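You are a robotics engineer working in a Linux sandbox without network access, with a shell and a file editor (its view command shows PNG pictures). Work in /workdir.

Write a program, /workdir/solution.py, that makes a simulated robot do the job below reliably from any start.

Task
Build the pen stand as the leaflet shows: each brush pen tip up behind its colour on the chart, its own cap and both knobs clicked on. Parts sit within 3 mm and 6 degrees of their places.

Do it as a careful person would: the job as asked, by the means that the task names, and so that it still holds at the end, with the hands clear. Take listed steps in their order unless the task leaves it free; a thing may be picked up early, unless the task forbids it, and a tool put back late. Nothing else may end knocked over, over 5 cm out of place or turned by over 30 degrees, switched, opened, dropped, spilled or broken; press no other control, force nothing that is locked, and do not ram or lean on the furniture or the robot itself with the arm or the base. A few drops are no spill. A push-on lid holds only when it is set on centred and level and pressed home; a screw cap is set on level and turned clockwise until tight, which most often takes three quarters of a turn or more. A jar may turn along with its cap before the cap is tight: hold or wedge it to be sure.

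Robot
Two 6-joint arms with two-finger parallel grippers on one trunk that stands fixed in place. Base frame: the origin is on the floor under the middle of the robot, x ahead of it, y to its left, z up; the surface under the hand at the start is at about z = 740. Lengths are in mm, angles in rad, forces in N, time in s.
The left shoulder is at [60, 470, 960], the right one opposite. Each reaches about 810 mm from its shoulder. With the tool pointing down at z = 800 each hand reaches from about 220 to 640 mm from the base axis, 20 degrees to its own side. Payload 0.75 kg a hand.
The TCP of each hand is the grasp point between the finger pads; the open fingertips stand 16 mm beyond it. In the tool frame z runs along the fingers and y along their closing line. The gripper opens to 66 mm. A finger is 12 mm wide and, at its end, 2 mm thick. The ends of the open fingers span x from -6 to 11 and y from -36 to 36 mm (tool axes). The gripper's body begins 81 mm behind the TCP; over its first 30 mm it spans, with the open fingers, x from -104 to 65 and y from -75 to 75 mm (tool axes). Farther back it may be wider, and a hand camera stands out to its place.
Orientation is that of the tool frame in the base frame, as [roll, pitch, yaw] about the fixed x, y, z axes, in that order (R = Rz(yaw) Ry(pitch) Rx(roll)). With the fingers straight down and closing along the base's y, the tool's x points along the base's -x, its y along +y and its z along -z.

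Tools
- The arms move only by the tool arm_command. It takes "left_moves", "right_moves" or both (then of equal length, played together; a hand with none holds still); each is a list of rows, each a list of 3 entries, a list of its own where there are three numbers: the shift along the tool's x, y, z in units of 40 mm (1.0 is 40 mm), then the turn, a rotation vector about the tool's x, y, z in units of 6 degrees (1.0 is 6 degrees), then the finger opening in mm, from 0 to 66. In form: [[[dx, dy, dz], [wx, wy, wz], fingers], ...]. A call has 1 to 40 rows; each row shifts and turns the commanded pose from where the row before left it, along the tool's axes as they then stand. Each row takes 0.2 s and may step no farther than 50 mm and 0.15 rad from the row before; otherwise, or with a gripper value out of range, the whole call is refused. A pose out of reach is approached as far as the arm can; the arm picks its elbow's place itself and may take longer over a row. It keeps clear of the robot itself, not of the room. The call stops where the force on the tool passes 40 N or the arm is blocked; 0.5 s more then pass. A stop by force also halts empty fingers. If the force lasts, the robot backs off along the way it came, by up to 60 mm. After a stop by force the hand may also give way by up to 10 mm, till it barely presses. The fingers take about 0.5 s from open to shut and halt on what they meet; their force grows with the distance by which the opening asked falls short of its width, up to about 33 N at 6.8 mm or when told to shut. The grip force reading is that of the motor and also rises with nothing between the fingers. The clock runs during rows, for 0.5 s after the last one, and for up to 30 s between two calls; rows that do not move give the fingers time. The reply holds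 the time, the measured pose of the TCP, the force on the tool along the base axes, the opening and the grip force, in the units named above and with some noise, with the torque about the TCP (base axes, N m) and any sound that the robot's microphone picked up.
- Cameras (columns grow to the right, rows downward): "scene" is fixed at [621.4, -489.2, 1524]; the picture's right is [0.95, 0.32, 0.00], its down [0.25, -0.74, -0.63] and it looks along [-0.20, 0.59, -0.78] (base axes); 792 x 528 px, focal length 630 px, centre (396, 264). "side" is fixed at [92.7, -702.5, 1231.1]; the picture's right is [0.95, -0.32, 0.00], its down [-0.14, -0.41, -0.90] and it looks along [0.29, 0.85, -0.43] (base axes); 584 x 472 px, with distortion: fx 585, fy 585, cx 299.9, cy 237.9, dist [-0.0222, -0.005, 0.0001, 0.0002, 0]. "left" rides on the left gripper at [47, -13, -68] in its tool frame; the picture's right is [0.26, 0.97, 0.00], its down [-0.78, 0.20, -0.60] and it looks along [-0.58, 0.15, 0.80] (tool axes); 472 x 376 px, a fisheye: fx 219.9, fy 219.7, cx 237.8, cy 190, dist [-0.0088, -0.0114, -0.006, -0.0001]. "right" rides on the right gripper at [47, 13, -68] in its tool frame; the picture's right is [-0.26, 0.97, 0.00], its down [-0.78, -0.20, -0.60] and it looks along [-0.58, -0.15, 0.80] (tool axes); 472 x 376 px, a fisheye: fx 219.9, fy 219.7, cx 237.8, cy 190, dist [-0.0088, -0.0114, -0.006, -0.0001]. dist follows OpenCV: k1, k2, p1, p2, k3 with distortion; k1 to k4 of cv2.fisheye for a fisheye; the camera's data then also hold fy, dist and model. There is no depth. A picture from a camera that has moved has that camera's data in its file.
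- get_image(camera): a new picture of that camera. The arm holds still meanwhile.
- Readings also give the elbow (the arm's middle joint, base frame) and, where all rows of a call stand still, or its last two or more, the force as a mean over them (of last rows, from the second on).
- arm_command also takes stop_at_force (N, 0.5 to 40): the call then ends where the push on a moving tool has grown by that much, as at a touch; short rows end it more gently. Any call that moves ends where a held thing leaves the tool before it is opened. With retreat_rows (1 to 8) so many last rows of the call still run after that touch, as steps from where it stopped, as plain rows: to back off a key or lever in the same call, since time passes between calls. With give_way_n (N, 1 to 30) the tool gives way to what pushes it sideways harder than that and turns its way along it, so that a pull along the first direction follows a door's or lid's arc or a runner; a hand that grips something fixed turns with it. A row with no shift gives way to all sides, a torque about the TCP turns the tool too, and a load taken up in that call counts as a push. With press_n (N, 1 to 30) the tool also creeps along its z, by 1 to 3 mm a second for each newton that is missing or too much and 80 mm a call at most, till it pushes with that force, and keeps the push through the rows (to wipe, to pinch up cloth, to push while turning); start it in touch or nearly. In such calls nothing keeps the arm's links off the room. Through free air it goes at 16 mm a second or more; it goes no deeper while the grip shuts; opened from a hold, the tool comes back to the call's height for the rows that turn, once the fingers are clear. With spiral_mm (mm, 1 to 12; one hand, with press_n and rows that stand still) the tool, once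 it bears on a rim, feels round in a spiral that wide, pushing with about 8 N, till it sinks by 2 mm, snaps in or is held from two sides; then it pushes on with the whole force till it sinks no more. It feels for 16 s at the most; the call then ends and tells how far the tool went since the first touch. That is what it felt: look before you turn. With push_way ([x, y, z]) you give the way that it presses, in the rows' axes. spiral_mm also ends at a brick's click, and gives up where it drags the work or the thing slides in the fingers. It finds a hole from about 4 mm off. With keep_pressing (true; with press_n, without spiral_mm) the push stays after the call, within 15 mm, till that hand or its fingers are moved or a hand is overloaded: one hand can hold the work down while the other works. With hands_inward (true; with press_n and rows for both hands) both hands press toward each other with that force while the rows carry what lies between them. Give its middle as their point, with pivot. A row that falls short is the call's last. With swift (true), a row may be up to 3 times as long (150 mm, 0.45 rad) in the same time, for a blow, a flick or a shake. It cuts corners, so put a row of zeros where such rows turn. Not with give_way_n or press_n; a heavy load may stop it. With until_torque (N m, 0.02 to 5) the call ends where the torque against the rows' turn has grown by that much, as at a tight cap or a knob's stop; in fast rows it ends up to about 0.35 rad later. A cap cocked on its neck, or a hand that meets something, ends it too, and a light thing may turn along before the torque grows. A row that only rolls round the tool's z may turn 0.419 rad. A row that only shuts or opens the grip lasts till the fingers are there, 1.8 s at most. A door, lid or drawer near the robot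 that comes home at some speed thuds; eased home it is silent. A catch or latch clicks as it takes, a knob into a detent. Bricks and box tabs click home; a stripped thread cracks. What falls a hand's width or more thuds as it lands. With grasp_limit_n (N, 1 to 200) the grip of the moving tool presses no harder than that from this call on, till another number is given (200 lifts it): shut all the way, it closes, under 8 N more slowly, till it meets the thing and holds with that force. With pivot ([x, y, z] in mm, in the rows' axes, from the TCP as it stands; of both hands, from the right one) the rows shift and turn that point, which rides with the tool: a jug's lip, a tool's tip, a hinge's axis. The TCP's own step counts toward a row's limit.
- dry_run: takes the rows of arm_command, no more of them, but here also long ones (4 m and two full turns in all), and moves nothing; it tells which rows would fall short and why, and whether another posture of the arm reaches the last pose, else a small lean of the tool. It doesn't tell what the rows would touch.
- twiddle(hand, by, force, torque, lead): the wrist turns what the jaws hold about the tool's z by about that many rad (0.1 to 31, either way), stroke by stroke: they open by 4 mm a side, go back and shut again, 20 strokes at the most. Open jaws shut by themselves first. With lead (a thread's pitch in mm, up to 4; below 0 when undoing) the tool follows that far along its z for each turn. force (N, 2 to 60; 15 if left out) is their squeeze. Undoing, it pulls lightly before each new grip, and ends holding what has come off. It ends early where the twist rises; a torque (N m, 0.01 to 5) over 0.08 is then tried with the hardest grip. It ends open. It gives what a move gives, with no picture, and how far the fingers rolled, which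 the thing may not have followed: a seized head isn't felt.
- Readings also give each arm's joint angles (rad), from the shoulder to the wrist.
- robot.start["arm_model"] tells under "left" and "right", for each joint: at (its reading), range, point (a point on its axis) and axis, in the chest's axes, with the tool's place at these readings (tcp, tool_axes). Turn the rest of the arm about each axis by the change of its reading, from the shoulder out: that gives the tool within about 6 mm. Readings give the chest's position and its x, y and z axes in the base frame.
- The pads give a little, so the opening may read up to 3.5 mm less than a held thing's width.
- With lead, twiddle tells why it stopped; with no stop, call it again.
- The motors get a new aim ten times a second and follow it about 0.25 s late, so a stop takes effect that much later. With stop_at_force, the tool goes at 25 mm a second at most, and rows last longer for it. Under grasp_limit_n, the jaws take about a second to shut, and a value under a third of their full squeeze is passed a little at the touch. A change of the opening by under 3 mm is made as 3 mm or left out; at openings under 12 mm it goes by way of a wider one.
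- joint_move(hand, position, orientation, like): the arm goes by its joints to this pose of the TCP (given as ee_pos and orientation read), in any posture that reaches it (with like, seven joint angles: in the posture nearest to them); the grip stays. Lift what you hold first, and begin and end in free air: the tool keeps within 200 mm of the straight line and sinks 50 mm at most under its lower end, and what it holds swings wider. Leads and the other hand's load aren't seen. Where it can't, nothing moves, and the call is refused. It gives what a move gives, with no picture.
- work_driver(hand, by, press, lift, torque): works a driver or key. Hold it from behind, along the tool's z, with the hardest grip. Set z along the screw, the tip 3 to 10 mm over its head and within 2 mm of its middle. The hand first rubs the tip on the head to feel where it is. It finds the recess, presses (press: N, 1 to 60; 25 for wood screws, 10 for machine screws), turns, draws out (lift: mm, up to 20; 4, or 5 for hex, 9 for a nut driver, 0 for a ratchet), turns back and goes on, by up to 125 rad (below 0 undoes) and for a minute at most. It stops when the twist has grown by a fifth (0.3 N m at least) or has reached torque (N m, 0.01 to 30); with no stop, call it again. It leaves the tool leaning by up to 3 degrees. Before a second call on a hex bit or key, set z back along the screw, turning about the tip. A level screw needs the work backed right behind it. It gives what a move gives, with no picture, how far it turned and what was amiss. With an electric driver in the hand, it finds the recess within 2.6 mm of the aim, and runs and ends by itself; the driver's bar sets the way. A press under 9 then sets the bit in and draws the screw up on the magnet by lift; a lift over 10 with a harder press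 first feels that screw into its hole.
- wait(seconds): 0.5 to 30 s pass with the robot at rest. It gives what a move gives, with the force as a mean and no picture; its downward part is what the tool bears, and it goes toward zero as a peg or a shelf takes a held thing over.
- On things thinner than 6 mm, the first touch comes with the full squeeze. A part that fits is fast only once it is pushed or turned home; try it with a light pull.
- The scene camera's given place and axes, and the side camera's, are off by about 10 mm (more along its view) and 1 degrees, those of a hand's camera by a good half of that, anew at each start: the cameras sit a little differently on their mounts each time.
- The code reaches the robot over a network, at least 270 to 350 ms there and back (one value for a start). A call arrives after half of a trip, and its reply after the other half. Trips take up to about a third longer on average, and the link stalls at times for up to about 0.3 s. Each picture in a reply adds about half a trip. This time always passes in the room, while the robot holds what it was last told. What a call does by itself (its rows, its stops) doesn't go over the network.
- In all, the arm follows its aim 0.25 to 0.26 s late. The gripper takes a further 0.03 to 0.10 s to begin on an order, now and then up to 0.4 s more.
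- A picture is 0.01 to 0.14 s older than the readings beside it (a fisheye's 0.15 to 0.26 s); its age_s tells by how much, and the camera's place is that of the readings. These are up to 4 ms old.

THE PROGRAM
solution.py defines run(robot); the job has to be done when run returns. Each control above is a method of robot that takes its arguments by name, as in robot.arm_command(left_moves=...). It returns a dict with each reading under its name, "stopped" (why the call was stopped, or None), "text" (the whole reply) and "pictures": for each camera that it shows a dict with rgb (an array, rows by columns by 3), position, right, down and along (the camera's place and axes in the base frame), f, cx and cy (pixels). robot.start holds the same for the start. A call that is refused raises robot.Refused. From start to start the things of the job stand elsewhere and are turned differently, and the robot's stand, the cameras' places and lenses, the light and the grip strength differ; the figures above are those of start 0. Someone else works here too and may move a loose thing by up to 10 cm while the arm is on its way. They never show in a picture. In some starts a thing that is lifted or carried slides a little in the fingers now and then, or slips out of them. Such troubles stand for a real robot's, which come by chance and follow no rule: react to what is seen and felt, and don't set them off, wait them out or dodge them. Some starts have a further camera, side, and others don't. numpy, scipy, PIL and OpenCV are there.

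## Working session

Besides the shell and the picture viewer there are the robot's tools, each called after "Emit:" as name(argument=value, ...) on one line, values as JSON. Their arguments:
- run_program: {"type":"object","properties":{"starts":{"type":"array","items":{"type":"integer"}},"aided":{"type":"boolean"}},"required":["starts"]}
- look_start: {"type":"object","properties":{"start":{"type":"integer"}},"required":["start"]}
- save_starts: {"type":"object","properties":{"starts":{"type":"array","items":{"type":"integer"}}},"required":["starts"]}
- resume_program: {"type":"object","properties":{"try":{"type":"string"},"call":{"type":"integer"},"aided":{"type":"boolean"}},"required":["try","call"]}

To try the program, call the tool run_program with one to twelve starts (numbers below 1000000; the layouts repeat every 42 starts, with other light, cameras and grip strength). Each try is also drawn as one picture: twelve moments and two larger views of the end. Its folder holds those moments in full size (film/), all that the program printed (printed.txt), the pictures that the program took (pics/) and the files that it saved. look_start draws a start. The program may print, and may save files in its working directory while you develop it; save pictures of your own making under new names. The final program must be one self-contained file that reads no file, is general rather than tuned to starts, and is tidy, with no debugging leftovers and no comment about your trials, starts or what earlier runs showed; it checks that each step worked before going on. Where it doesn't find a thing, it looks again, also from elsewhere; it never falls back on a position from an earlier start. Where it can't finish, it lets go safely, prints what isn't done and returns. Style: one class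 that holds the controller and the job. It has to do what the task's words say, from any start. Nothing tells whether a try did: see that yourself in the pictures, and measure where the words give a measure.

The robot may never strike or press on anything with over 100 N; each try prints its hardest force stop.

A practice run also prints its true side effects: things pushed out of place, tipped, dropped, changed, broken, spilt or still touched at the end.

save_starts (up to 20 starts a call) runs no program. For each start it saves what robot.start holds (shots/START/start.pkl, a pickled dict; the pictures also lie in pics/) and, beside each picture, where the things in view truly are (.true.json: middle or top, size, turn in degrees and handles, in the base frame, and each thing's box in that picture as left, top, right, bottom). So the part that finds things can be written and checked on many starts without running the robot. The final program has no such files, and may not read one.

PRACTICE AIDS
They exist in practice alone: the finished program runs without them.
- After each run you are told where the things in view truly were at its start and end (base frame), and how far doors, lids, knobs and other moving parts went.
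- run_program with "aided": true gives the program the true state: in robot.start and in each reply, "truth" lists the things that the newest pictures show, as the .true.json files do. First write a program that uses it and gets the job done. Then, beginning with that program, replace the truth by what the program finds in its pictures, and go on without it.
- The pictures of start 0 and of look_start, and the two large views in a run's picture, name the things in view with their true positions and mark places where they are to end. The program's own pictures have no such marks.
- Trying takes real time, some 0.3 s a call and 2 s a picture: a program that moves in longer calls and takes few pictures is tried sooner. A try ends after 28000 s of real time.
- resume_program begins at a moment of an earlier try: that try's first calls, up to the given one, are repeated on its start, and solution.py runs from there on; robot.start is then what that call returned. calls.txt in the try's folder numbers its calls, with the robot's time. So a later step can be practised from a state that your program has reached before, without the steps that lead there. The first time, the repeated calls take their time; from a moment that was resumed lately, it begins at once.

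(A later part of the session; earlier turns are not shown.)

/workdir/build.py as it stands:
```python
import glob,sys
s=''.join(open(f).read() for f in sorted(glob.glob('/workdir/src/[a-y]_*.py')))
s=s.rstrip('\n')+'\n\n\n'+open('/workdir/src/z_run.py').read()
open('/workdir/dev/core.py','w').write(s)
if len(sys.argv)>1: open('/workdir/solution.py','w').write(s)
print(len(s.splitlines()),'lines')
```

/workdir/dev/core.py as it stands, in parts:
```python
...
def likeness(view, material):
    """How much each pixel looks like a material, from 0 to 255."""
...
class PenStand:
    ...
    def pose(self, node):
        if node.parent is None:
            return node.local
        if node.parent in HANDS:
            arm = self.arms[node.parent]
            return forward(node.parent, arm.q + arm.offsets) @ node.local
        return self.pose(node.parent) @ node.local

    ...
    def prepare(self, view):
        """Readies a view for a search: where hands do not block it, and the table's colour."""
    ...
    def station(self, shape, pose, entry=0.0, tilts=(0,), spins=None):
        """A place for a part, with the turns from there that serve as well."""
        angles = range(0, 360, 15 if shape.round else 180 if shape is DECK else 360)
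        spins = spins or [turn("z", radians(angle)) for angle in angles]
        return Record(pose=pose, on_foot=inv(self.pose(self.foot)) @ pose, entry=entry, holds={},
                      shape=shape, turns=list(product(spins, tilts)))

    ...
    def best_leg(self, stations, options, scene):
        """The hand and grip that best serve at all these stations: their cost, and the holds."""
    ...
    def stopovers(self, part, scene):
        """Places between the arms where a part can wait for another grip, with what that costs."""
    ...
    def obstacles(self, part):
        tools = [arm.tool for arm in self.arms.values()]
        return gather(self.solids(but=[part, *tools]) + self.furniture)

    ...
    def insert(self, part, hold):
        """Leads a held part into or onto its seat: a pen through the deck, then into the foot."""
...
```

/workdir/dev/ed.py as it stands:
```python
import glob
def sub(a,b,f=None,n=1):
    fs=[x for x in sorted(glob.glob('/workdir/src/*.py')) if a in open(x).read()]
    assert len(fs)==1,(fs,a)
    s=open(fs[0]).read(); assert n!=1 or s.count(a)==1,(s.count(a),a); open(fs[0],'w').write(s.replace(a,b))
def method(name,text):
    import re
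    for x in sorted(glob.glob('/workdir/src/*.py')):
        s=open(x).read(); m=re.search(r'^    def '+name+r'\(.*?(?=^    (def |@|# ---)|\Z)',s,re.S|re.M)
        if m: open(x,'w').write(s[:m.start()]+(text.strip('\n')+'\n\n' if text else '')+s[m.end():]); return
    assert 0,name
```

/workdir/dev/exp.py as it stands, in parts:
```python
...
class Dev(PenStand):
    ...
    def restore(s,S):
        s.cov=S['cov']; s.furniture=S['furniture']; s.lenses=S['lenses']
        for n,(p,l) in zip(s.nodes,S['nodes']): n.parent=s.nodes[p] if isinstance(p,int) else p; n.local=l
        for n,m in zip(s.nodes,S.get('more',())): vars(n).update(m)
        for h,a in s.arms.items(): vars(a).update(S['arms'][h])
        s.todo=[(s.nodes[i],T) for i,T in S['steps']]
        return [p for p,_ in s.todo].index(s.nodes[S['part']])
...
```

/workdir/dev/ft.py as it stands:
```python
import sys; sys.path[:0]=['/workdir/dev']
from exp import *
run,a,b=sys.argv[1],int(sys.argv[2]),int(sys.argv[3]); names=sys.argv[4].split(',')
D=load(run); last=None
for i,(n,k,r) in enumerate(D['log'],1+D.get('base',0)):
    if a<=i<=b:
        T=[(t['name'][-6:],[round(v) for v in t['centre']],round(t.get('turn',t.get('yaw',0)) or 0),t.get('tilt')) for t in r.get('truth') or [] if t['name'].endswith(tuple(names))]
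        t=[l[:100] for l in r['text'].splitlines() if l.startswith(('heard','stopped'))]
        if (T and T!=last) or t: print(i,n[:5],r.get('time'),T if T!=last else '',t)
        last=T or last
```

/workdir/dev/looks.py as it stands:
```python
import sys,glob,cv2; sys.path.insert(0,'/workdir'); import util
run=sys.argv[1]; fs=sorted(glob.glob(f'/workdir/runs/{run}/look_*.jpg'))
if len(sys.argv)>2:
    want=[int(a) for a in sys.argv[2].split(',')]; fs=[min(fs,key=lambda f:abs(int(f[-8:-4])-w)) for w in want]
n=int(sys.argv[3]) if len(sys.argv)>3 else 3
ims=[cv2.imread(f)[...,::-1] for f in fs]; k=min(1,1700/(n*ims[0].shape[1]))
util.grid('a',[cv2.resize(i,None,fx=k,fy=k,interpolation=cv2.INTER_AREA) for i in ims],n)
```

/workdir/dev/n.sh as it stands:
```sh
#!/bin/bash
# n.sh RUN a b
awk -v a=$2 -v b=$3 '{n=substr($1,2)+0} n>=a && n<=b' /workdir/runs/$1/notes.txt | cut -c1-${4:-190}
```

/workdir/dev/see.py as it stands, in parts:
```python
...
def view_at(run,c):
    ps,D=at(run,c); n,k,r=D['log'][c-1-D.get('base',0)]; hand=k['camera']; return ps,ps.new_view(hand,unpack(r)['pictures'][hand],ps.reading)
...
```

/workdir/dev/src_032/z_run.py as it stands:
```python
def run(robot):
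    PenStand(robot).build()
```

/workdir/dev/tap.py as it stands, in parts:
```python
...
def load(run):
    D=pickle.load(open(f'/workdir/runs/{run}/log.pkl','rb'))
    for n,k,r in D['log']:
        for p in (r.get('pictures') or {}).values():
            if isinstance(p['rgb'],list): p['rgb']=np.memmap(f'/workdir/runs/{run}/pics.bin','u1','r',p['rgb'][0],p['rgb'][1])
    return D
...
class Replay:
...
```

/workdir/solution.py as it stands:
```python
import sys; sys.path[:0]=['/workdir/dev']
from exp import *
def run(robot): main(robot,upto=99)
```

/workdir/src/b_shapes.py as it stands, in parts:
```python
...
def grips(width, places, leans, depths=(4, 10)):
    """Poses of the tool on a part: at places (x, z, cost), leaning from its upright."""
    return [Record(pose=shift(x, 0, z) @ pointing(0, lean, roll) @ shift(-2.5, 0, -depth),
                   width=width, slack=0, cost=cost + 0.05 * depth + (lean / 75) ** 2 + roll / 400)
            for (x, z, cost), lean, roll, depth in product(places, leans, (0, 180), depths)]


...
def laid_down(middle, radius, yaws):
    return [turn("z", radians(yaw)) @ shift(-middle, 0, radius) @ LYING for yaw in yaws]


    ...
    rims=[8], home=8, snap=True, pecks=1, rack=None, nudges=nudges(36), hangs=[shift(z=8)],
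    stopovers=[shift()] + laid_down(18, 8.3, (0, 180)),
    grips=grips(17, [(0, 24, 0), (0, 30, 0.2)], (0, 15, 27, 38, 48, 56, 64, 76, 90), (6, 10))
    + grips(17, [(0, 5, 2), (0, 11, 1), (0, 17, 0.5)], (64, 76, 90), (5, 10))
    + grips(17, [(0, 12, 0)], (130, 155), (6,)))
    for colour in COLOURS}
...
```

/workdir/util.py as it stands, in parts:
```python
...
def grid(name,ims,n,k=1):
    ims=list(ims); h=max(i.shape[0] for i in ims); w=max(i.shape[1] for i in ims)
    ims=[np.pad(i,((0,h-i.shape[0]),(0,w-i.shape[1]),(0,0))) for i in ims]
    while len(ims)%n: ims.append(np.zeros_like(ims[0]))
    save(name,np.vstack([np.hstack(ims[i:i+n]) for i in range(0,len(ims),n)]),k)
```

```bash
cd /workdir; dev/n.sh 034_start16 340 400 200 | head -60; python3 dev/ft.py 034_start16 345 392 chart
```

```text
[340]  seated r knob 1.30 1.00 True true [461, -59, 821] t0 est [467.2 -69.2 821.2]
[340] === done knob 684
[340] plan chart take  left grip 0.00 [-97.5 0.0 40.0] lean 0.68 q [10.0 51.0 62.0 -1.0 67.0 -92.0] gape 16 cost 1.29
[345]  look l chart 0.97 0.93 true [568, 296, 765] t0 est [579.9 284.1 766.6]
[351]  track l [0.69] [3.4 -0.4 6.8 -0.2 4.3 0.3] doubt 7.09 w 2.00 true [567, 296, 802] t1 est [576.9 279.1 810.1]
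[351] plan chart put GOAL left grip 4.28 [-103.0 0.8 25.6] lean 7.34 q [37.0 37.0 90.0 5.0 47.0 -58.0] gape 6 cost 36.37
[353]  track l f0.93 d0.86 [] [3.4 -0.4 6.8 -0.2 4.3 0.3] doubt 7.58 w 2.00 true [426, 74, 803] t7 est [433.5 59.1 810.2]
[355]  track l f0.96 d0.89 [] [3.4 -0.4 6.8 -0.2 4.3 0.3] doubt 8.16 w 2.00 true [428, 74, 788] t7 est [434.9 59.2 795.6]
[357]  track r f0.81 d0.97 [0.91] [-1.4 -0.2 1.7 -0.4 0.3 0.3] doubt 0.68 w 2.00 true [428, 74, 788] t7 est [435.9 64.7 789.2]
[360]   above [-0.3 -0.1 -0.6 0.1 0.1 -0.1] F [0.1 1.0 -2.8]
[361]   down [0.8 -0.7 7.7 -0.1 -0.1 0.1] F [-2.4 0.6 7.3]
[362]   down [1.1 -0.8 7.5 -0.0 -0.1 0.1] F [-4.7 3.7 11.1]
[364]   pushed [0.8 -0.8 7.4 -0.1 -0.3 -0.0] F [0.4 -0.9 3.7]
[366]  track l f0.86 d0.77 [] [-1.4 -0.2 1.7 -0.4 0.3 0.3] doubt 4.36 w 2.00 true [429, 68, 792] t4 est [437.1 59.3 794.1]
[368]  track r f0.94 d0.96 [0.95] [-1.8 -0.5 1.0 -0.4 0.6 0.1] doubt 0.59 w 2.00 true [430, 68, 794] t4 est [437.6 59.0 795.4]
[375]   above [-0.4 0.0 -0.3 -0.0 0.2 0.2] F [3.0 -2.9 -2.3]
[376]   down [0.1 0.0 7.5 -0.0 -0.3 -0.3] F [-3.1 1.8 6.9]
[377]   down [1.9 -0.5 7.3 -0.0 -0.1 0.2] F [-5.4 4.5 10.1]
[378]    TEXT ['the left tool went since the first touch: [-2.4, 1.6, -11.7]', 'stopped in row 2 (left hand): it sank and bears again, or is held from two sides; the comm']
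[379]  track l f0.97 d0.98 [] [-1.8 -0.5 1.1 -0.4 0.6 0.1] doubt 4.35 w 2.00 true [429, 69, 778] t5 est [436.7 60.4 781.3]
[379]   felt [0.3 0.1 -1.9 -1.7 -0.7 0.5] F [-0.1 0.3 5.6]
[380]   down [-0.1 2.9 6.8 -0.5 -0.3 -0.0] F [-1.0 0.0 -3.2]
[384]  seated l chart 0.64 0.41 0.19 False true [408, 74, 756] t137 est [438.7 61.6 770.3]
[387]  seated l chart 0.25 0.15 0.05 False true [408, 74, 756] t137 est [437.9 61.7 770.4]
[390]  seated r chart 0.35 0.15 0.14 False true [408, 74, 756] t137 est [437.8 61.9 770.4]
[390] TROUBLE the chart is not where it should be
[397]  find chart 3 0.00
345 get_i None [(' chart', [568, 296, 765], -102, 0)] []
349 arm_c 704.9 [(' chart', [569, 296, 766], -102, 1)] []
350 arm_c 706.7 [(' chart', [567, 296, 802], -102, 1)] []
352 arm_c 711.5 [(' chart', [426, 74, 803], -92, 7)] []
354 arm_c 714.1 [(' chart', [428, 74, 788], -92, 7)] []
358 arm_c 721.2 [(' chart', [426, 71, 788], -92, 4)] []
359 arm_c 722.4 [(' chart', [428, 70, 790], -92, 4)] []
360 arm_c 723.7 [(' chart', [428, 69, 791], -92, 4)] []
361 arm_c 725.1 [(' chart', [429, 68, 789], -92, 4)] []
362 arm_c 726.3 [(' chart', [430, 68, 789], -92, 4)] []
363 arm_c 729.6 [(' chart', [429, 68, 788], -92, 4)] []
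364 arm_c 730.8 [(' chart', [429, 68, 789], -92, 4)] []
365 arm_c 732.0 [(' chart', [429, 68, 792], -92, 4)] []
367 arm_c 736.5 [(' chart', [430, 68, 794], -92, 4)] []
369 arm_c 738.5 [(' chart', [427, 69, 790], -92, 4)] []
370 arm_c 739.7 [(' chart', [429, 70, 788], -91, 4)] []
371 arm_c 741.0 [(' chart', [428, 68, 789], -92, 4)] []
373 arm_c 743.4 [(' chart', [428, 68, 790], -92, 4)] []
374 arm_c 744.6 [(' chart', [428, 69, 791], -92, 4)] []
376 arm_c 747.3 [(' chart', [429, 69, 789], -92, 4)] []
377 arm_c 748.6 [(' chart', [431, 68, 787], -91, 3)] []
378 arm_c 758.4 [(' chart', [429, 69, 778], -91, 5)] ['stopped in row 2 (left hand): it sank and bears again, or is held from two sides; the commanded pose']
380 arm_c 761.1 [(' chart', [429, 72, 787], -92, 4)] []
381 arm_c 762.8 [(' chart', [431, 74, 788], -92, 4)] []
382 arm_c 764.4 [(' chart', [430, 73, 784], -92, 8)] []
383 arm_c 766.7 [(' chart', [408, 74, 756], -91, 137)] []
```

```bash
cd /workdir; dev/n.sh 034_start30 660 900 200 | grep -v "down\|above" | tail -12; cat runs/034_start30/printed.txt | tail; python3 dev/looks.py 034_start30 591,596,605 3; cat > /tmp/p30.py <<'E'
import sys; sys.path[:0]=['/workdir/dev']
from exp import *
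run='034_start30'
D=load(run); ps=Dev(Replay(D)); ps.seen=[]; ps.shown=[]
S=pickle.load(open(f'runs/{run}/snaps.pkl','rb')); print(sorted(S)[-4:]); k=ps.restore(S[max(S)]); p,place=ps.todo[k]
print(p.name,p.local.round(2),p.odds)
for c in ps.caps: print(c.name,ps.pose(c)[:3,3].round())
print(ps.foot.local.round(2))
E
python3 /tmp/p30.py
```

```text
[664]  seated l purple cap 1.23 0.93 True 
[664] === done purple cap 1333
[664] plan pink cap take  left grip 15.00 [0.9 0.0 30.4] lean 15.22 q [67.0 58.0 51.0 7.0 58.0 -26.0] gape 16 cost 1.41
[668]  look l pink cap 0.97 1.00 
[673]  track l [0.97] [0.5 0.2 1.3 -0.1 -0.1 -0.0] doubt 1.58 w 15.50 
[673] plan pink cap put GOAL left grip 14.86 [0.4 -0.3 29.2] lean 14.91 q [33.0 23.0 93.0 3.0 49.0 -11.0] gape 16 cost 0.73
[675]  track l f0.95 d0.86 [0.92] [0.6 0.2 1.3 -0.1 -0.2 0.0] doubt 0.79 w 15.50 
[677]  track l f0.97 d0.86 [0.89] [0.6 0.2 1.4 -0.1 -0.2 0.0] doubt 0.73 w 15.50 
[687]    TEXT ['heard: snap']
[692]  seated l pink cap 1.11 0.57 True 
[692] === done pink cap 1382
600 the green cap slid in the fingers
Trouble: no grip takes the green cap to its place.
Trouble: no grip takes the green cap to its place.
Not in place: green cap
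calls 693 real 1523 robot 1142 cpu 209 MB 405
[611, 637, 664, 692]
green cap [[ -0.04   1.     0.03 343.96]
 [  1.     0.04  -0.03  59.91]
 [ -0.03   0.03  -1.   777.29]
 [  0.     0.     0.     1.  ]] 6.832088677437288
red cap [475.   3. 861.]
orange cap [474.  34. 860.]
yellow cap [472.  66. 860.]
green cap [344.  60. 777.]
blue cap [469. 130. 861.]
purple cap [467. 162. 860.]
pink cap [466. 194. 860.]
[[ -0.04  -1.     0.   478.47]
 [  1.    -0.04   0.    98.26]
 [ -0.     0.     1.   764.5 ]
 [  0.     0.     0.     1.  ]]
```

View /workdir/v/a.png

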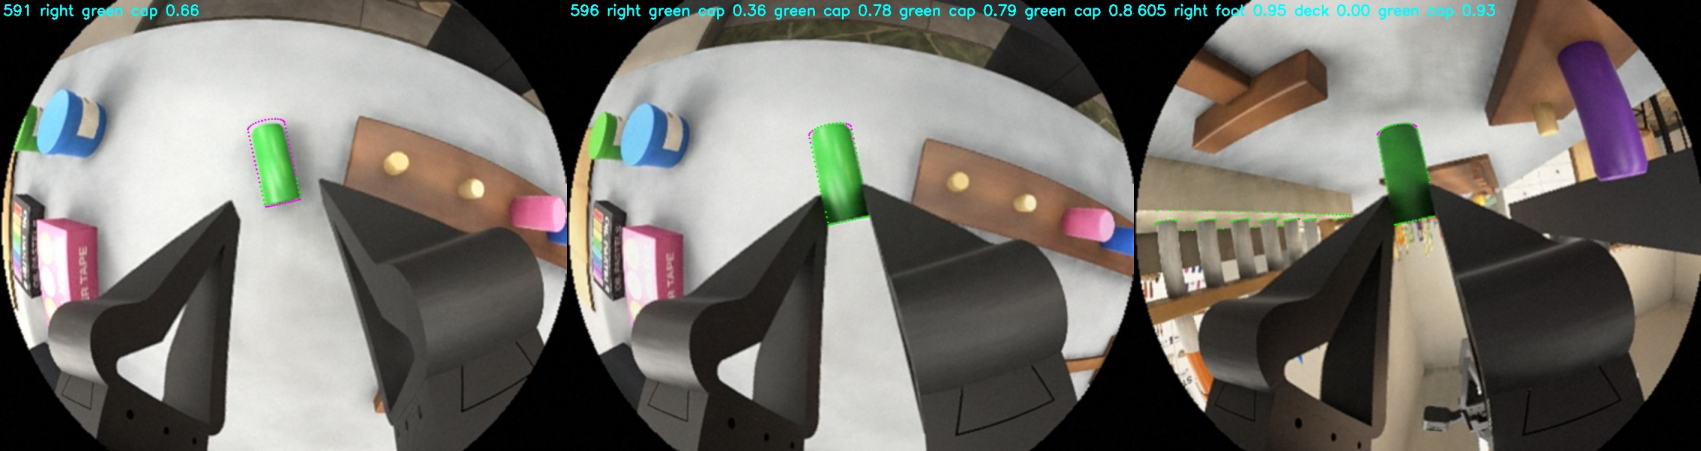

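```bash
cd /workdir; cat >> /tmp/p30.py <<'E'
goal=ps.station(p.shape,ps.foot.local@place,p.shape.entry); scene=ps.obstacles(p)
st=ps.station(p.shape,ps.pose(p),12); anyhow=list(product(HANDS,p.shape.grips))
print(ps.best_leg([st],anyhow,scene)[0])
for s,t in ps.stopovers(p,scene):
    print(s.pose[:3,2:].T.round(1).tolist(), [round(ps.best_leg(x,anyhow,scene)[0],1) for x in([s],[st,s],[s,goal])])
print([(len(b.planes),T[:3,3].round()) for b,T in ps.furniture])
for n in ps.nodes:
    if n.local is not None and n.parent is None: print(n.name,n.local[:3,3].round())
E
python3 /tmp/p30.py | tail -22
```

```text
 [  0.     0.     0.     1.  ]] 6.832088677437288
red cap [475.   3. 861.]
orange cap [474.  34. 860.]
yellow cap [472.  66. 860.]
green cap [344.  60. 777.]
blue cap [469. 130. 861.]
purple cap [467. 162. 860.]
pink cap [466. 194. 860.]
[[ -0.04  -1.     0.   478.47]
 [  1.    -0.04   0.    98.26]
 [ -0.     0.     1.   764.5 ]
 [  0.     0.     0.     1.  ]]
5.594424695466654
[[0.0, 0.0, 1.0], [354.5, 56.3, 740.0]] [np.float64(1.1), inf, np.float64(2.2)]
[[0.0, 0.0, 1.0], [342.5, -39.7, 740.0]] [np.float64(1.1), inf, np.float64(2.2)]
[[1.0, 0.0, 0.0], [336.5, 56.3, 748.3]] [np.float64(3.7), inf, np.float64(6.1)]
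[[1.0, 0.0, 0.0], [336.5, 116.3, 748.3]] [np.float64(3.7), inf, np.float64(6.1)]
[[-1.0, 0.0, 0.0], [372.5, 56.3, 748.3]] [np.float64(2.9), inf, np.float64(5.2)]
[[-1.0, 0.0, 0.0], [372.5, 116.3, 748.3]] [np.float64(2.9), inf, np.float64(5.3)]
[(3, array([385., -66., 752.])), (1, array([594., 288., 746.])), (3, array([264., 257., 758.])), (3, array([241., 362., 758.])), (3, array([279., 186., 758.])), (3, array([248., 327., 758.])), (3, array([233., 397., 758.])), (3, array([272., 221., 758.])), (3, array([256., 291., 759.])), (3, array([0., 0., 0.])), (6, array([  0.,   0., 740.])), (1, array([ 559., -202.,  756.])), (2, array([ 284., -185.,  740.])), (2, array([ 284., -145.,  740.])), (2, array([ 284., -105.,  740.])), (2, array([285., -65., 740.])), (2, array([285., -25., 740.])), (2, array([285.,  15., 740.])), (2, array([285.,  55., 740.])), (2, array([285.,  95., 740.]))]
foot [478.  98. 765.]
green cap [344.  60. 777.]
```

```bash
cd /workdir; python3 - <<'E'
import sys; sys.path.insert(0,'dev')
from ed import *
sub('''grips(17, [(0, 12, 0)], (130, 155), (6,)))''','''grips(17, [(0, 11, 0)], (110, 122, 132, 142, 155), (7, 11)))''')
E
python3 build.py; python3 /tmp/p30.py | tail -10 | head -7
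```

```text
2120 lines
5.5205436373036285
[[0.0, 0.0, 1.0], [354.5, 56.3, 740.0]] [np.float64(1.1), inf, np.float64(2.2)]
[[0.0, 0.0, 1.0], [342.5, -39.7, 740.0]] [np.float64(1.1), inf, np.float64(2.2)]
[[1.0, 0.0, 0.0], [336.5, 56.3, 748.3]] [np.float64(3.7), np.float64(9.9), np.float64(6.1)]
[[1.0, 0.0, 0.0], [336.5, 116.3, 748.3]] [np.float64(3.7), inf, np.float64(6.1)]
[[-1.0, 0.0, 0.0], [372.5, 56.3, 748.3]] [np.float64(2.9), inf, np.float64(5.2)]
[[-1.0, 0.0, 0.0], [372.5, 116.3, 748.3]] [np.float64(2.9), inf, np.float64(5.3)]
```

```bash
cd /workdir; python3 - <<'E'
import sys; sys.path.insert(0,'dev')
from ed import *
sub('''laid_down(18, 8.3, (0, 180))''','''laid_down(18, 8.3, (0, 55, -55, 180))''')
E
python3 build.py; time python3 /tmp/p30.py | tail -14 | head -11;  dev/n.sh 034_start10 590 640 200 | grep -v "down\|above" | head -40
```

```text
2120 lines
5.5205436373036285
[[0.0, 0.0, 1.0], [354.5, 56.3, 740.0]] [np.float64(1.1), inf, np.float64(2.2)]
[[0.0, 0.0, 1.0], [342.5, -39.7, 740.0]] [np.float64(1.1), inf, np.float64(2.2)]
[[1.0, 0.0, 0.0], [336.5, 56.3, 748.3]] [np.float64(3.7), np.float64(9.9), np.float64(6.1)]
[[1.0, 0.0, 0.0], [336.5, 116.3, 748.3]] [np.float64(3.7), inf, np.float64(6.1)]
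[[0.6, 0.8, 0.0], [344.1, 53.5, 748.3]] [np.float64(3.3), np.float64(8.7), np.float64(5.6)]
[[0.6, 0.8, 0.0], [332.1, -66.5, 748.3]] [np.float64(2.8), np.float64(13.8), np.float64(5.9)]
[[0.6, -0.8, 0.0], [344.1, 83.0, 748.3]] [np.float64(2.9), np.float64(13.7), np.float64(5.8)]
[[0.6, -0.8, 0.0], [356.1, 143.0, 748.3]] [np.float64(3.7), np.float64(12.7), np.float64(6.6)]
[[-1.0, 0.0, 0.0], [372.5, 56.3, 748.3]] [np.float64(2.9), inf, np.float64(5.2)]
[[-1.0, 0.0, 0.0], [372.5, 116.3, 748.3]] [np.float64(2.9), inf, np.float64(5.3)]
[590]  end l orange cap 0.58 0.96
[590] odds 1.4052002
[590] plan orange cap take  right grip 48.00 [-5.8 0.0 32.5] lean 48.31 q [40.0 50.0 83.0 18.0 93.0 -162.0] gape 16 cost 2.13
[595]  look r orange cap 0.69 0.62 true [282, -198, 768] t0 est [273.4 -197.4 759.9]
[595] TROUBLE the orange cap is not where it should be
[602]  find orange cap 3 0.90 true [282, -198, 768] t0 est [349.1 -68.1 758.6] up 0.00
[627]  find orange cap 15 0.93 true [282, -198, 768] t0 est [286.7 -196.0 759.4] up 1.00
[627]  find orange cap 15 0.97 true [282, -198, 768] t0 est [376.3 -219.7 746.1] up 0.01
[630]  end l orange cap 0.62 0.69
[633]  end r orange cap 1.17 0.97
[633] odds 1.4461043
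[633] plan orange cap take  left grip 38.00 [-4.2 0.0 33.4] lean 38.15 q [67.0 66.0 42.0 23.0 38.0 -37.0] gape 16 cost 2.93
[638]  look l orange cap 0.68 0.45 true [282, -198, 768] t0 est [285.1 -194.2 759.5]
[638] TROUBLE the orange cap is not where it should be
real	0m37.439s
user	0m37.547s
sys	0m0.069s
```

```bash
cd /workdir; cat src/f_find.py; grep -n "def candidates" -A48 src/c_pictures.py; grep -n "orange cap" runs/034_start10/notes.txt | cut -c1-150 | sed -n '1,3p;14,60p' | grep "find\|look\|done"
```

```text
    # ------------------------------------------------------------ finding things

    def overview(self, hand, x, y, reach=270):
        """A picture from high above a place on the table, or as near to that as the arm gets."""
        for point in np.linspace((x, y, TABLE), (420, -250 * SIDE[hand], TABLE), 12):
            heading = np.degrees(np.arctan2(*(point - shoulder(hand))[1::-1])) / 2
            for lean in range(0, 60, 8):
                q = inverse(hand, self.gaze(hand, point, heading, lean, 0, reach), REACH - 25)
                if q is not None and self.route(hand, q) is not None:
                    self.travel(hand, q)
                    return self.take_view(hand)
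        raise Trouble(f"the {hand} hand cannot look there")

    def rematch(self, view, node, enough=0.55):
        """Fits a node to an earlier picture."""
        self.adopt(view.reading)
        share = self.match(view, node, enough)
        view.pose = self.pose(self.arms[view.hand].camera)
        return share

    def survey(self):
        """Pictures of the whole table."""
        views = []
        for hand in sorted(HANDS, key=lambda hand: abs(self.pose(self.arms[hand].tool)[1, 3])):
            self.rest(OTHER[hand])
            for x, y in ((620, 100), (470, 70), (310, 90), (310, 320), (470, 330), (620, 330)):
                views.append(self.overview(hand, x, -SIDE[hand] * y))
        return views

    def fit_fingers(self, hand, views):
        """Places a camera by its own fingers, in the mean of its pictures, where glare fades."""
        view = self.new_view(hand, self.lenses[hand], self.reading)
        view.rgb = np.mean([view.rgb] + [v.rgb for v in views if v.hand == hand], 0)
        for enough in (0.95, 0.9, 0.85, 0.8, 0.7):
            if (self.match(view, self.arms[hand].tool, enough) or 0) >= enough:
                return

    def find_foot(self, views):
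        """Looks for the foot picture by picture, as these do not agree before calibration."""
        results = []
        for view in views:
            self.adopt(self.prepare(view).reading)
            before = self.belief()
            for (_, pose), flip in product(candidates(FOOT, [view], (480, 40), 1500)[:2], (0, 1)):
                guess = pose @ turn("z", flip * np.pi) @ shift(y=-2 * ROW_Y * flip)
                self.assume(self.foot, None, guess, spread((14, 14, 0.5), (0.2, 0.2, 3)))
                share = self.match(view, self.foot, 0.85) or 0
                pose, _ = self.relation(self.arms[view.hand].camera, self.foot)
                edges = self.outline(view, self.foot, pose)
                if share >= 0.85 and edges and len(edges.points) > 200:
                    results.append((share, self.belief()))
                self.believe(before)
            if results and max(share for share, _ in results) > 0.97:
                break
        if results:
            self.believe(max(results, key=lambda result: result[0])[1])
        self.adopt(self.reading)
        return bool(results)

    def calibrate(self):
        """Surveys the table, and learns the robot's errors from its fingers and from the foot."""
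        views = self.survey()
        for hand in HANDS:
            self.fit_fingers(hand, views)
        unknown = self.cov.copy()
        if not self.find_foot(views[7:8] + views[1:2] + views):
            for hand, x, y in product(HANDS, (400, 540), (-100, 30, 160)):
                self.rest(OTHER[hand])
                if self.find_foot([self.overview(hand, x, y, 240)]):
                    break
            else:
                raise Trouble("the foot is not to be seen")
        for view in sorted(views, key=lambda view: norm((view.pose - self.foot.local)[:3, 3])):
            self.rematch(view, self.foot, 0.95)
        self.adopt(self.reading)
        close = []
        for hand in (views[-1].hand, views[0].hand):
            at = self.arms[hand].joints.at
            self.rest(OTHER[hand])
            for reach in (240, 200, 170, 170):
                q = self.vantage(hand, self.pose(self.foot)[:3, 3], [self.foot],
                                 lambda: np.linalg.slogdet(self.cov[at, at])[1],
                                 (reach, reach + 60), rolls=(-70, 0, 70))
                if q is not None:
                    self.travel(hand, q)
                    close.append(self.take_view(hand))
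                    self.match(close[-1], self.foot, 0.8)
        # A second pass, starting near the answer, is free of the first one's rough guesses.
        self.cov = unknown
        self.loosen(self.foot, spread((20, 20, 0.5), (0.2, 0.2, 4)))
        for view in close + views:
            self.rematch(view, self.foot, 0.8)
        return [self.prepare(view) for view in views]

    def verify(self, part, pose, views, unevenness):
        """Fits a part that rests near a pose to the nearest pictures. Gives how well they agree."""
        error = resting_error(part.shape, pose, 3 + unevenness / 2, 4 + unevenness, unevenness)
        self.assume(part, None, pose, error)
        shares = []
        for view in sorted(views, key=lambda view: norm(view.pose[:3, 3] - self.middle(part))):
            share = self.rematch(view, part, 0.6)
            shares += [] if share is None else [share]
            if len(shares) == (4 if max(shares, default=0) > 0.55 else 2):
                break
        return sum(sorted(shares)[-3:]) / (min(len(shares), 3) + 0.2)

    def find(self, part, views, near, roam=1500, unevenness=0.4):
        """Searches pictures for a part that lies or stands somewhere, likely near a place.

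        Gives how convincing the best find is, or 0 if there is none.
        """
        part.parent = part.local = None
        others, before, results = gather(self.solids()), self.belief(), []
        for score, pose in candidates(part.shape, views, near, roam)[:50]:
            if len(results) == 20 or any(0.95 + score / 2 < result[0] for result in results):
                break
            part.local = pose
            if distance([self.middle(part)], others)[0] > 2:
                score -= resemblance(part.shape, part.local, views)
                agreement = self.verify(part, pose, views, unevenness)
                score += resemblance(part.shape, part.local, views)
                score -= 0.3 * sum(norm(self.middle(part) - miss) < 15 for miss in part.misses)
                fits = agreement > 0.7 and distance([self.middle(part)], others)[0] > 2
                results.append((fits * (agreement + score / 2), self.belief()))
            self.believe(before)
        quality, belief = max([(0, before)] + results, key=lambda result: result[0])
        self.believe(belief)
        self.adopt(self.reading)
        self.results = results
        # The odds that a cap's open end is where it is thought to be: sure on a peg.
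        part.odds = float(quality > 0 and part.local[2, 2] > 0.9 and part.local[2, 3] > TABLE + 5)
        return quality

198:def candidates(shape, views, near, roam):
199-    """Resting poses in which a shape agrees with the colours in the views, best first."""
200-    levels, found = {}, []
201-    unlikely = (norm(GRID[..., :2] - near, axis=2) / roam) ** 2
202-    rows, columns = unlikely.shape
203-    for rest in shape.rests:
204-        upright = shape.round and rest[2, 2] > 0.9
205-        best, yaws = np.zeros((2, rows, columns), np.float32)
206-        for yaw in radians(np.arange(0, 1 if upright else 360, 10 if shape.round else 3)):
207-            score = np.zeros_like(best)
208-            for material, weight, points in shape.spots:
209-                for x, y, z in apply(turn("z", yaw) @ rest, points):
210-                    height = 6 * max(round(z / 6), 0)
211-                    if (material, height) not in levels:
212-                        level = evidence(views, material, GRID + (0, 0, height))
213-                        levels[material, height] = np.pad(level, 60)
214-                    i, j = 60 + round(x / CELL), 60 + round(y / CELL)
215-                    level = levels[material, height][i:i + rows, j:j + columns]
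216-                    score += weight / len(points) * level
217-            yaws[score > best], best = yaw, np.maximum(score, best)
218-        peaks = np.argwhere((best == cv2.dilate(best, np.ones((7, 7)))) & (best > 0.08))
219-        best = best + 0.1 * (rest is shape.rests[0]) - unlikely
220-        found += [(best[i, j], shift(*GRID[i, j]) @ turn("z", yaws[i, j]) @ rest)
221-                  for i, j in peaks]
222-    return sorted(found, key=lambda pair: -pair[0])
223-
224-
301:[595]  look r orange cap 0.69 0.62 true [282, -198, 768] t0 est [273.4 -197.4 759.9]
313:[678]  find orange cap 18 0.93 true [282, -198, 768] t0 est [376.1 -220.1 748.4] up 0.00
314:[678]  find orange cap 18 0.96 true [282, -198, 768] t0 est [378.1 -220.0 745.0] up 0.06
320:[688]  look r orange cap 0.49 true [282, -198, 768] t0 est [376.5 -220.5 747.9]
322:[694]  find orange cap 3 0.66 true [282, -198, 768] t0 est [284.8 -195.9 767.9] up 1.00
323:[726]  find orange cap 18 0.77 true [282, -198, 768] t0 est [286.0 -195.8 758.8] up 1.00
324:[726]  find orange cap 18 0.75 true [282, -198, 768] t0 est [284.9 -195.5 768.0] up 1.00
326:[730]  look r orange cap 0.79 0.26 true [282, -198, 768] t0 est [284.8 -194.2 759.4]
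328:[737]  find orange cap 3 0.97 true [282, -198, 768] t0 est [351.4 -62.9 748.4] up -0.00
334:[747]  look r orange cap 0.44 true [282, -198, 768] t0 est [351.4 -62.9 748.4]
336:[753]  find orange cap 3 0.76 true [282, -198, 768] t0 est [374.8 -219.7 748.3] up 0.00
337:[791]  find orange cap 21 0.80 true [282, -198, 768] t0 est [376.3 -220.1 748.3] up 0.00
338:[791]  find orange cap 21 0.76 true [282, -198, 768] t0 est [379.8 -219.5 742.4] up 0.04
344:[801]  look r orange cap 0.50 true [282, -198, 768] t0 est [376.5 -220.6 747.9]
346:[807]  find orange cap 3 0.51 true [282, -198, 768] t0 est [284.7 -195.9 767.9] up 1.00
347:[839]  find orange cap 18 0.67 true [282, -198, 768] t0 est [285.1 -194.5 758.9] up 1.00
348:[839]  find orange cap 18 0.77 true [282, -198, 768] t0 est [351.6 -62.0 746.2] up -0.00
355:[853]  look r orange cap 0.47 true [282, -198, 768] t0 est [352.2 -61.4 745.0]
357:[859]  find orange cap 3 0.65 true [282, -198, 768] t0 est [371.9 -214.9 757.5] up -0.01
358:[897]  find orange cap 21 0.66 true [282, -198, 768] t0 est [285.1 -194.7 758.7] up 1.00
359:[897]  find orange cap 21 0.96 true [282, -198, 768] t0 est [285.6 -196.9 776.8] up 0.99
361:[901]  look r orange cap 0.94 0.88 true [282, -198, 768] t0 est [283.8 -194.6 767.2]
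```

```bash
cd /workdir; python3 dev/looks.py 034_start10 595,638,853 3
```

```text
(no output)
```

View /workdir/v/a.png

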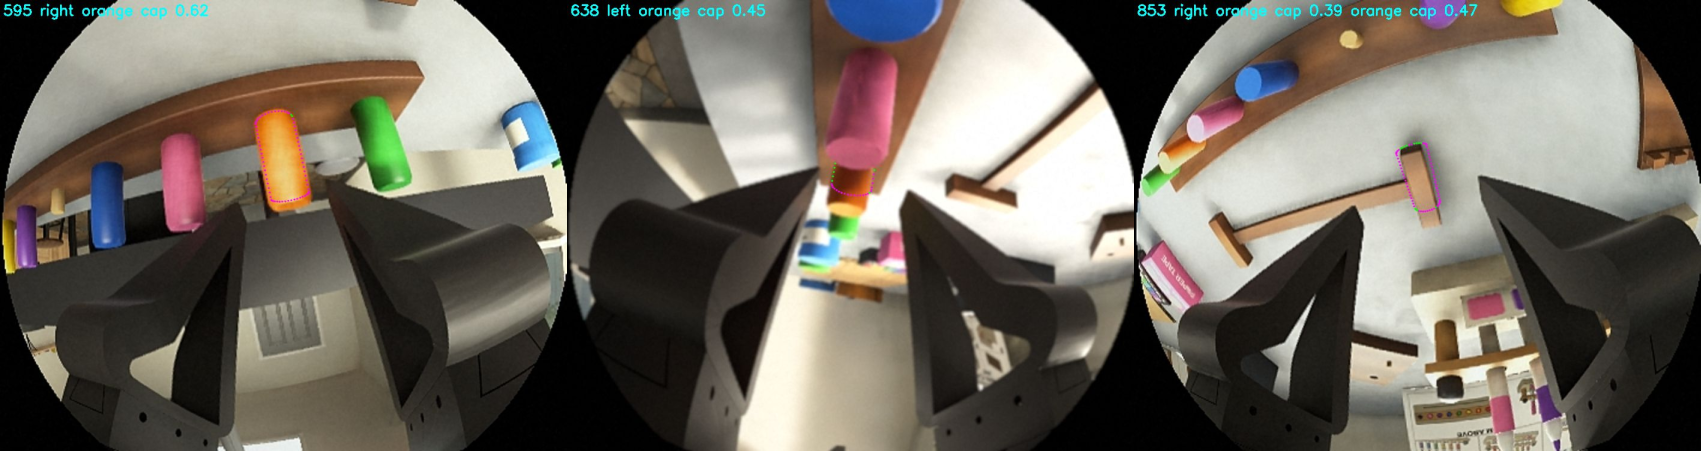

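```bash
cd /workdir; sed -n 140,197p src/c_pictures.py; grep -n "def prepare" -A14 src/d_filter.py; cat dev/see.py | head -30
```

```text
def within(values, low, high, fringe):
    """1 from low to high, fading to 0 over a fringe."""
    return np.clip(1 + np.minimum(values - low, high - values) / fringe, 0, 1)


@lru_cache(maxsize=130)
def likeness(view, material):
    """How much each pixel looks like a material, from 0 to 255."""
    red, green, blue = rgb = np.moveaxis(view.rgb / view.cast, 2, 0)
    value = rgb.max(0)
    saturation = (value - rgb.min(0)) / (value + 15)
    if material == "cream":
        like = np.minimum((red + green) / 2 / np.percentile(value, 95), 1)
    elif material == "black":
        like = within(value / view.brightness, 0, 0.55, 0.25) * within(saturation, 0, 0.15, 0.1)
    else:
        hue = np.degrees(np.arctan2(0.866 * (green - blue), red - (green + blue) / 2))
        plain, burnt = (within((hue - low + 90) % 360 - 90, 0, high - low, 7)
                        * within(saturation, palest, fullest, 0.1)
                        for low, high, palest, fullest in HUES[material])
        pale = within((view.rgb / view.white).max(2), 0.95, 9, 0.25)
        like = np.maximum(0.8 * pale * burnt, plain)
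    return np.uint8(255 * like)


def evidence(views, material, points):
    """How much the views show a material at each of a table of points, from 0 to 1."""
    total, count = np.zeros((2, *points.shape[:2]), np.float32)
    for view in views:
        back = np.float32(inv(view.pose))
        pixels = project(view, apply(back, np.float32(points)))
        free = sample(view.free, pixels)
        total += sample(likeness(view, material), pixels) * free
        count += free
    return total / (255 * (count + 0.3))


def resemblance(shape, pose, views):
    """How well the colours in the views agree with a shape at a pose."""
    return sum(weight * evidence(views, material, apply(pose, points)[None]).mean()
               for material, weight, points in shape.spots)


def hollowness(view, face):
    """The logarithm of how much brighter the rim of a cap's end shows than its middle."""
    middle, rim = (sample(view.rgb, project(view, apply(face, ring(radius, 0, 24)))[None]).max(2)
                   for radius in (2.5, 6.3))
    return np.log((np.median(rim) + 10) / (middle.mean() + 10))


# The part of the table that is searched.
CELL = 3.0
GRID = np.stack(np.meshgrid(np.arange(180, 820, CELL), np.arange(-560, 520, CELL), TABLE,
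                            indexing="ij"), -1)[:, :, 0]


165:    def prepare(self, view):
166-        """Readies a view for a search: where hands do not block it, and the table's colour."""
167-        self.adopt(view.reading)
168-        view.pose = self.pose(self.arms[view.hand].camera)
169-        height, width = view.rgb.shape[:2]
170-        pixels = np.dstack(np.meshgrid(np.arange(0, width, 4), np.arange(0, height, 4))) + 1.5
171-        flat = (pixels - (view.lens["cx"], view.lens["cy"])) / view.lens["f"]
172-        angle = norm(flat, axis=2, keepdims=True)
173-        rays = np.dstack([unit(flat) * np.sin(angle), np.cos(angle)]).reshape(-1, 3)
174-        hands = gather(self.solids(self.parts, view.hand))
175-        blocked = hidden(view.pose[:3, 3], apply(view.pose, 400 * rays), hands)
176-        free = np.float32(framed(view, pixels) & ~blocked.reshape(angle.shape[:2]))
177-        free = cv2.erode(free, np.ones((3, 3)))
178-        downward = (rays @ view.pose[2, :3] < -0.7).reshape(free.shape)
179-        table = np.median(view.rgb[1::4, 1::4][(free > 0) & downward], axis=0)
import sys; sys.path[:0]=['/workdir/dev']
from at import *
import util
def view_at(run,c):
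    ps,D=at(run,c); n,k,r=D['log'][c-1-D.get('base',0)]; hand=k['camera']; return ps,ps.new_view(hand,unpack(r)['pictures'][hand],ps.reading)
if __name__=='__main__':
    ims=[]
    for c in map(int,sys.argv[2].split(',')):
        ps,v=view_at(sys.argv[1],c); nodes=[p for p in ps.parts if p.name in sys.argv[3].split(',') and p.local is not None]
        im=draw(ps,v,nodes); cv2.putText(im,f'{c} {v.hand}',(5,25),0,.8,(0,255,255),2); ims.append(im)
        print(c,[(p.name,ps.match(v,p,0.6)) for p in nodes])
    n=min(len(ims),2 if len(ims)<5 else 3); k=min(1,1500/(n*ims[0].shape[1]))
    util.grid('a',[cv2.resize(i,None,fx=k,fy=k,interpolation=cv2.INTER_AREA) for i in ims],n)
```

```bash
cd /workdir; sed -n 180,186p src/d_filter.py; cat > /tmp/or.py <<'E'
import sys; sys.path[:0]=['/workdir/dev']
from see import *
import core
run=sys.argv[1]; ims=[]
for c in map(int,sys.argv[2].split(',')):
    D=load(run)
    while D['log'][c-1][0]!='get_image': c+=1
    ps,v=view_at(run,c); ps.prepare(v)
    L=likeness(v,'orange'); print(c,v.cast.round(2),np.round(v.white),v.brightness)
    ims.append(np.uint8(v.rgb)); ims.append(np.dstack([L]*3))
util.grid('a',ims[::2]+ims[1::2],len(ims)//2)
E
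python3 /tmp/or.py 034_start10 597,599,601
```

```text
        view.brightness, view.cast = table.mean(), table / table.mean()
        view.white = np.maximum(np.percentile(view.rgb, 99.5, axis=(0, 1)), 215)
        view.free = cv2.resize(free, (width, height))
        self.adopt(self.reading)
        return view

    def outline(self, view, node, pose):
598 [1.02 1.02 0.96] [234. 238. 233.] 183.63536
600 [1.01 1.02 0.97] [245. 247. 241.] 215.82861
602 [1.1  1.01 0.89] [246. 249. 245.] 165.17963
```

View /workdir/v/a.png

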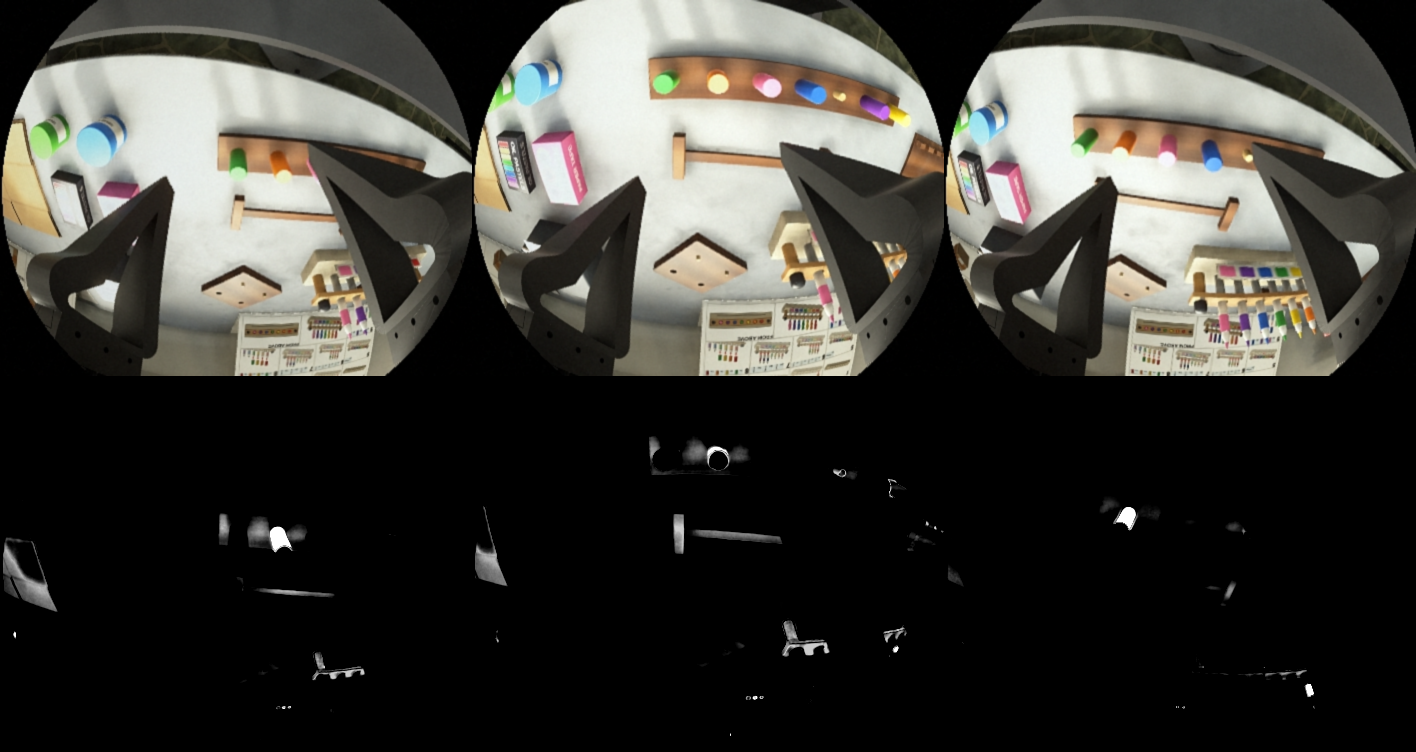

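```bash
cd /workdir; cat dev/findtest.py; cat dev/findruns; cat dev/at.py
```

```text
import sys; sys.path[:0]=['/workdir/dev']
from ft import *
from multiprocessing import Pool
def one(run):
    ps,views,tr=setup(run); g=mid(ps.foot,ps.foot.local)-tr[0]['centre']; t=time.time(); out=[]; Q={}; F={}
    for p in [ps.deck,ps.chart,*ps.pens,*ps.pillars,*ps.knobs,*ps.caps]:
        q=ps.find(p,views,ps.foot.local[:2,3]); k=ps.nodes.index(p); R=sorted(ps.results,key=lambda r:-r[0]); T=[np.array(x['centre']) for x in tr if nm(x['name'])==p.name]
        tag=p.name[:3]+p.name[-3:]*(' ' in p.name)
        if not q: out.append(f'{tag} MISSING'); continue
        c=mid(p,p.local); e=min([norm(c-g-x) for x in T],default=0); Q.setdefault(p.name.split()[-1],[]).append(q)
        riv=[r for r in R if norm(mid(p,r[1][1][k][1])-c)>5 and not (len(T)==2 and min(norm(mid(p,r[1][1][k][1])-g-x) for x in T)<5)]
        m=q-riv[0][0] if riv else 9
        if e>4 or m<.15: out.append(f"{tag} {q:.2f} m{m:.2f}"+(f"@{norm(mid(p,riv[0][1][1][k][1])-c):.0f}" if riv else '')+(f" ERR{e:.0f}" if e>4 else ''))
    caps=sorted([c for c in ps.caps if c.local is not None],key=lambda c:c.local[1,3]); C=np.array([mid(c,c.local) for c in caps])
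    row=' '.join(f"{c.name[0]}{'L' if c.local[2,2]<.5 else ''}{'' if abs(x[2]-g[2]-768)<3 else round(x[2]-g[2])}"+f" {norm((x-y)[:2]):.0f}" for c,x,y in zip(caps,C,np.roll(C,-1,0)))
    return f"{run[4:]} {time.time()-t:.0f}s [{row}] "+' '.join(f'{k[:2]}{min(v):.2f}' for k,v in Q.items())+' '+' | '.join(out)
if __name__=='__main__':
    with Pool(2) as P:
        for s in P.imap(one,sys.argv[1:]): print(s,flush=True)
008_start0 008_start11 009_start3 009_start30 018_start5 018_start19 019_start9 022_start14 022_start24 022_start27 022_start6 023_start4 023_start15 023_start17 023_start28 023_start35 023_start39import sys; sys.path[:0]=['/workdir/dev']
from exp import *
def at(run,call):
    D=load(run); rp=Replay(D); ps=Dev(rp); ps.seen=[]; ps.shown=[]; ps.log=lambda *a:0; base=D.get('base',0)
    n,hand,b,arms=max([s for s in D['seen'] if s[0]<=call],key=lambda s:s[0]); ps.unflat(b)
    for h,(w,k) in arms.items(): ps.arms[h].width=w; ps.arms[h].holds=ps.nodes[k] if k else None
    ps.reading=[r for n,k,r in D['log'][:call-base] if 'left_ee_pos' in r][-1]; ps.adopt(ps.reading)
    try: ps.furniture=list(pickle.load(open(f'/workdir/runs/{run}/snaps.pkl','rb')).values())[-1]['furniture']
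    except Exception: ps.furnish()
    return ps,D
def gaps(ps,hand,lim=12):
    body=ps.moving_solid(hand); T=ps.pose(ps.arms[hand].tool); out=[]
    things=[(p.name,p.shape.solid,ps.pose(p)) for p in ps.parts if p.local is not None and p is not ps.arms[hand].holds]+[(f'furn{i}',*x) for i,x in enumerate(ps.furniture)]
    for name,b,P in things:
        sc=gather([(b,P)]); cl=apply(T,body.cloud); d=distance(cl,sc); g=min(d.min(),distance(apply(inv(T),sc.cloud),body).min())
        if g<lim: out.append(f'{name} {g:.1f} {f(body.cloud[d.argmin()])}')
    cl=apply(T,body.cloud); print(hand,'tcp',f(T[:3,3]),'y',T[:3,1].round(2),'z',T[:3,2].round(2),'table',f(cl[:,2].min()-TABLE),f(body.cloud[cl[:,2].argmin()]),out)
if __name__=='__main__':
    for c in sys.argv[3:]:
        ps,D=at(sys.argv[1],int(c)); gaps(ps,sys.argv[2])
```

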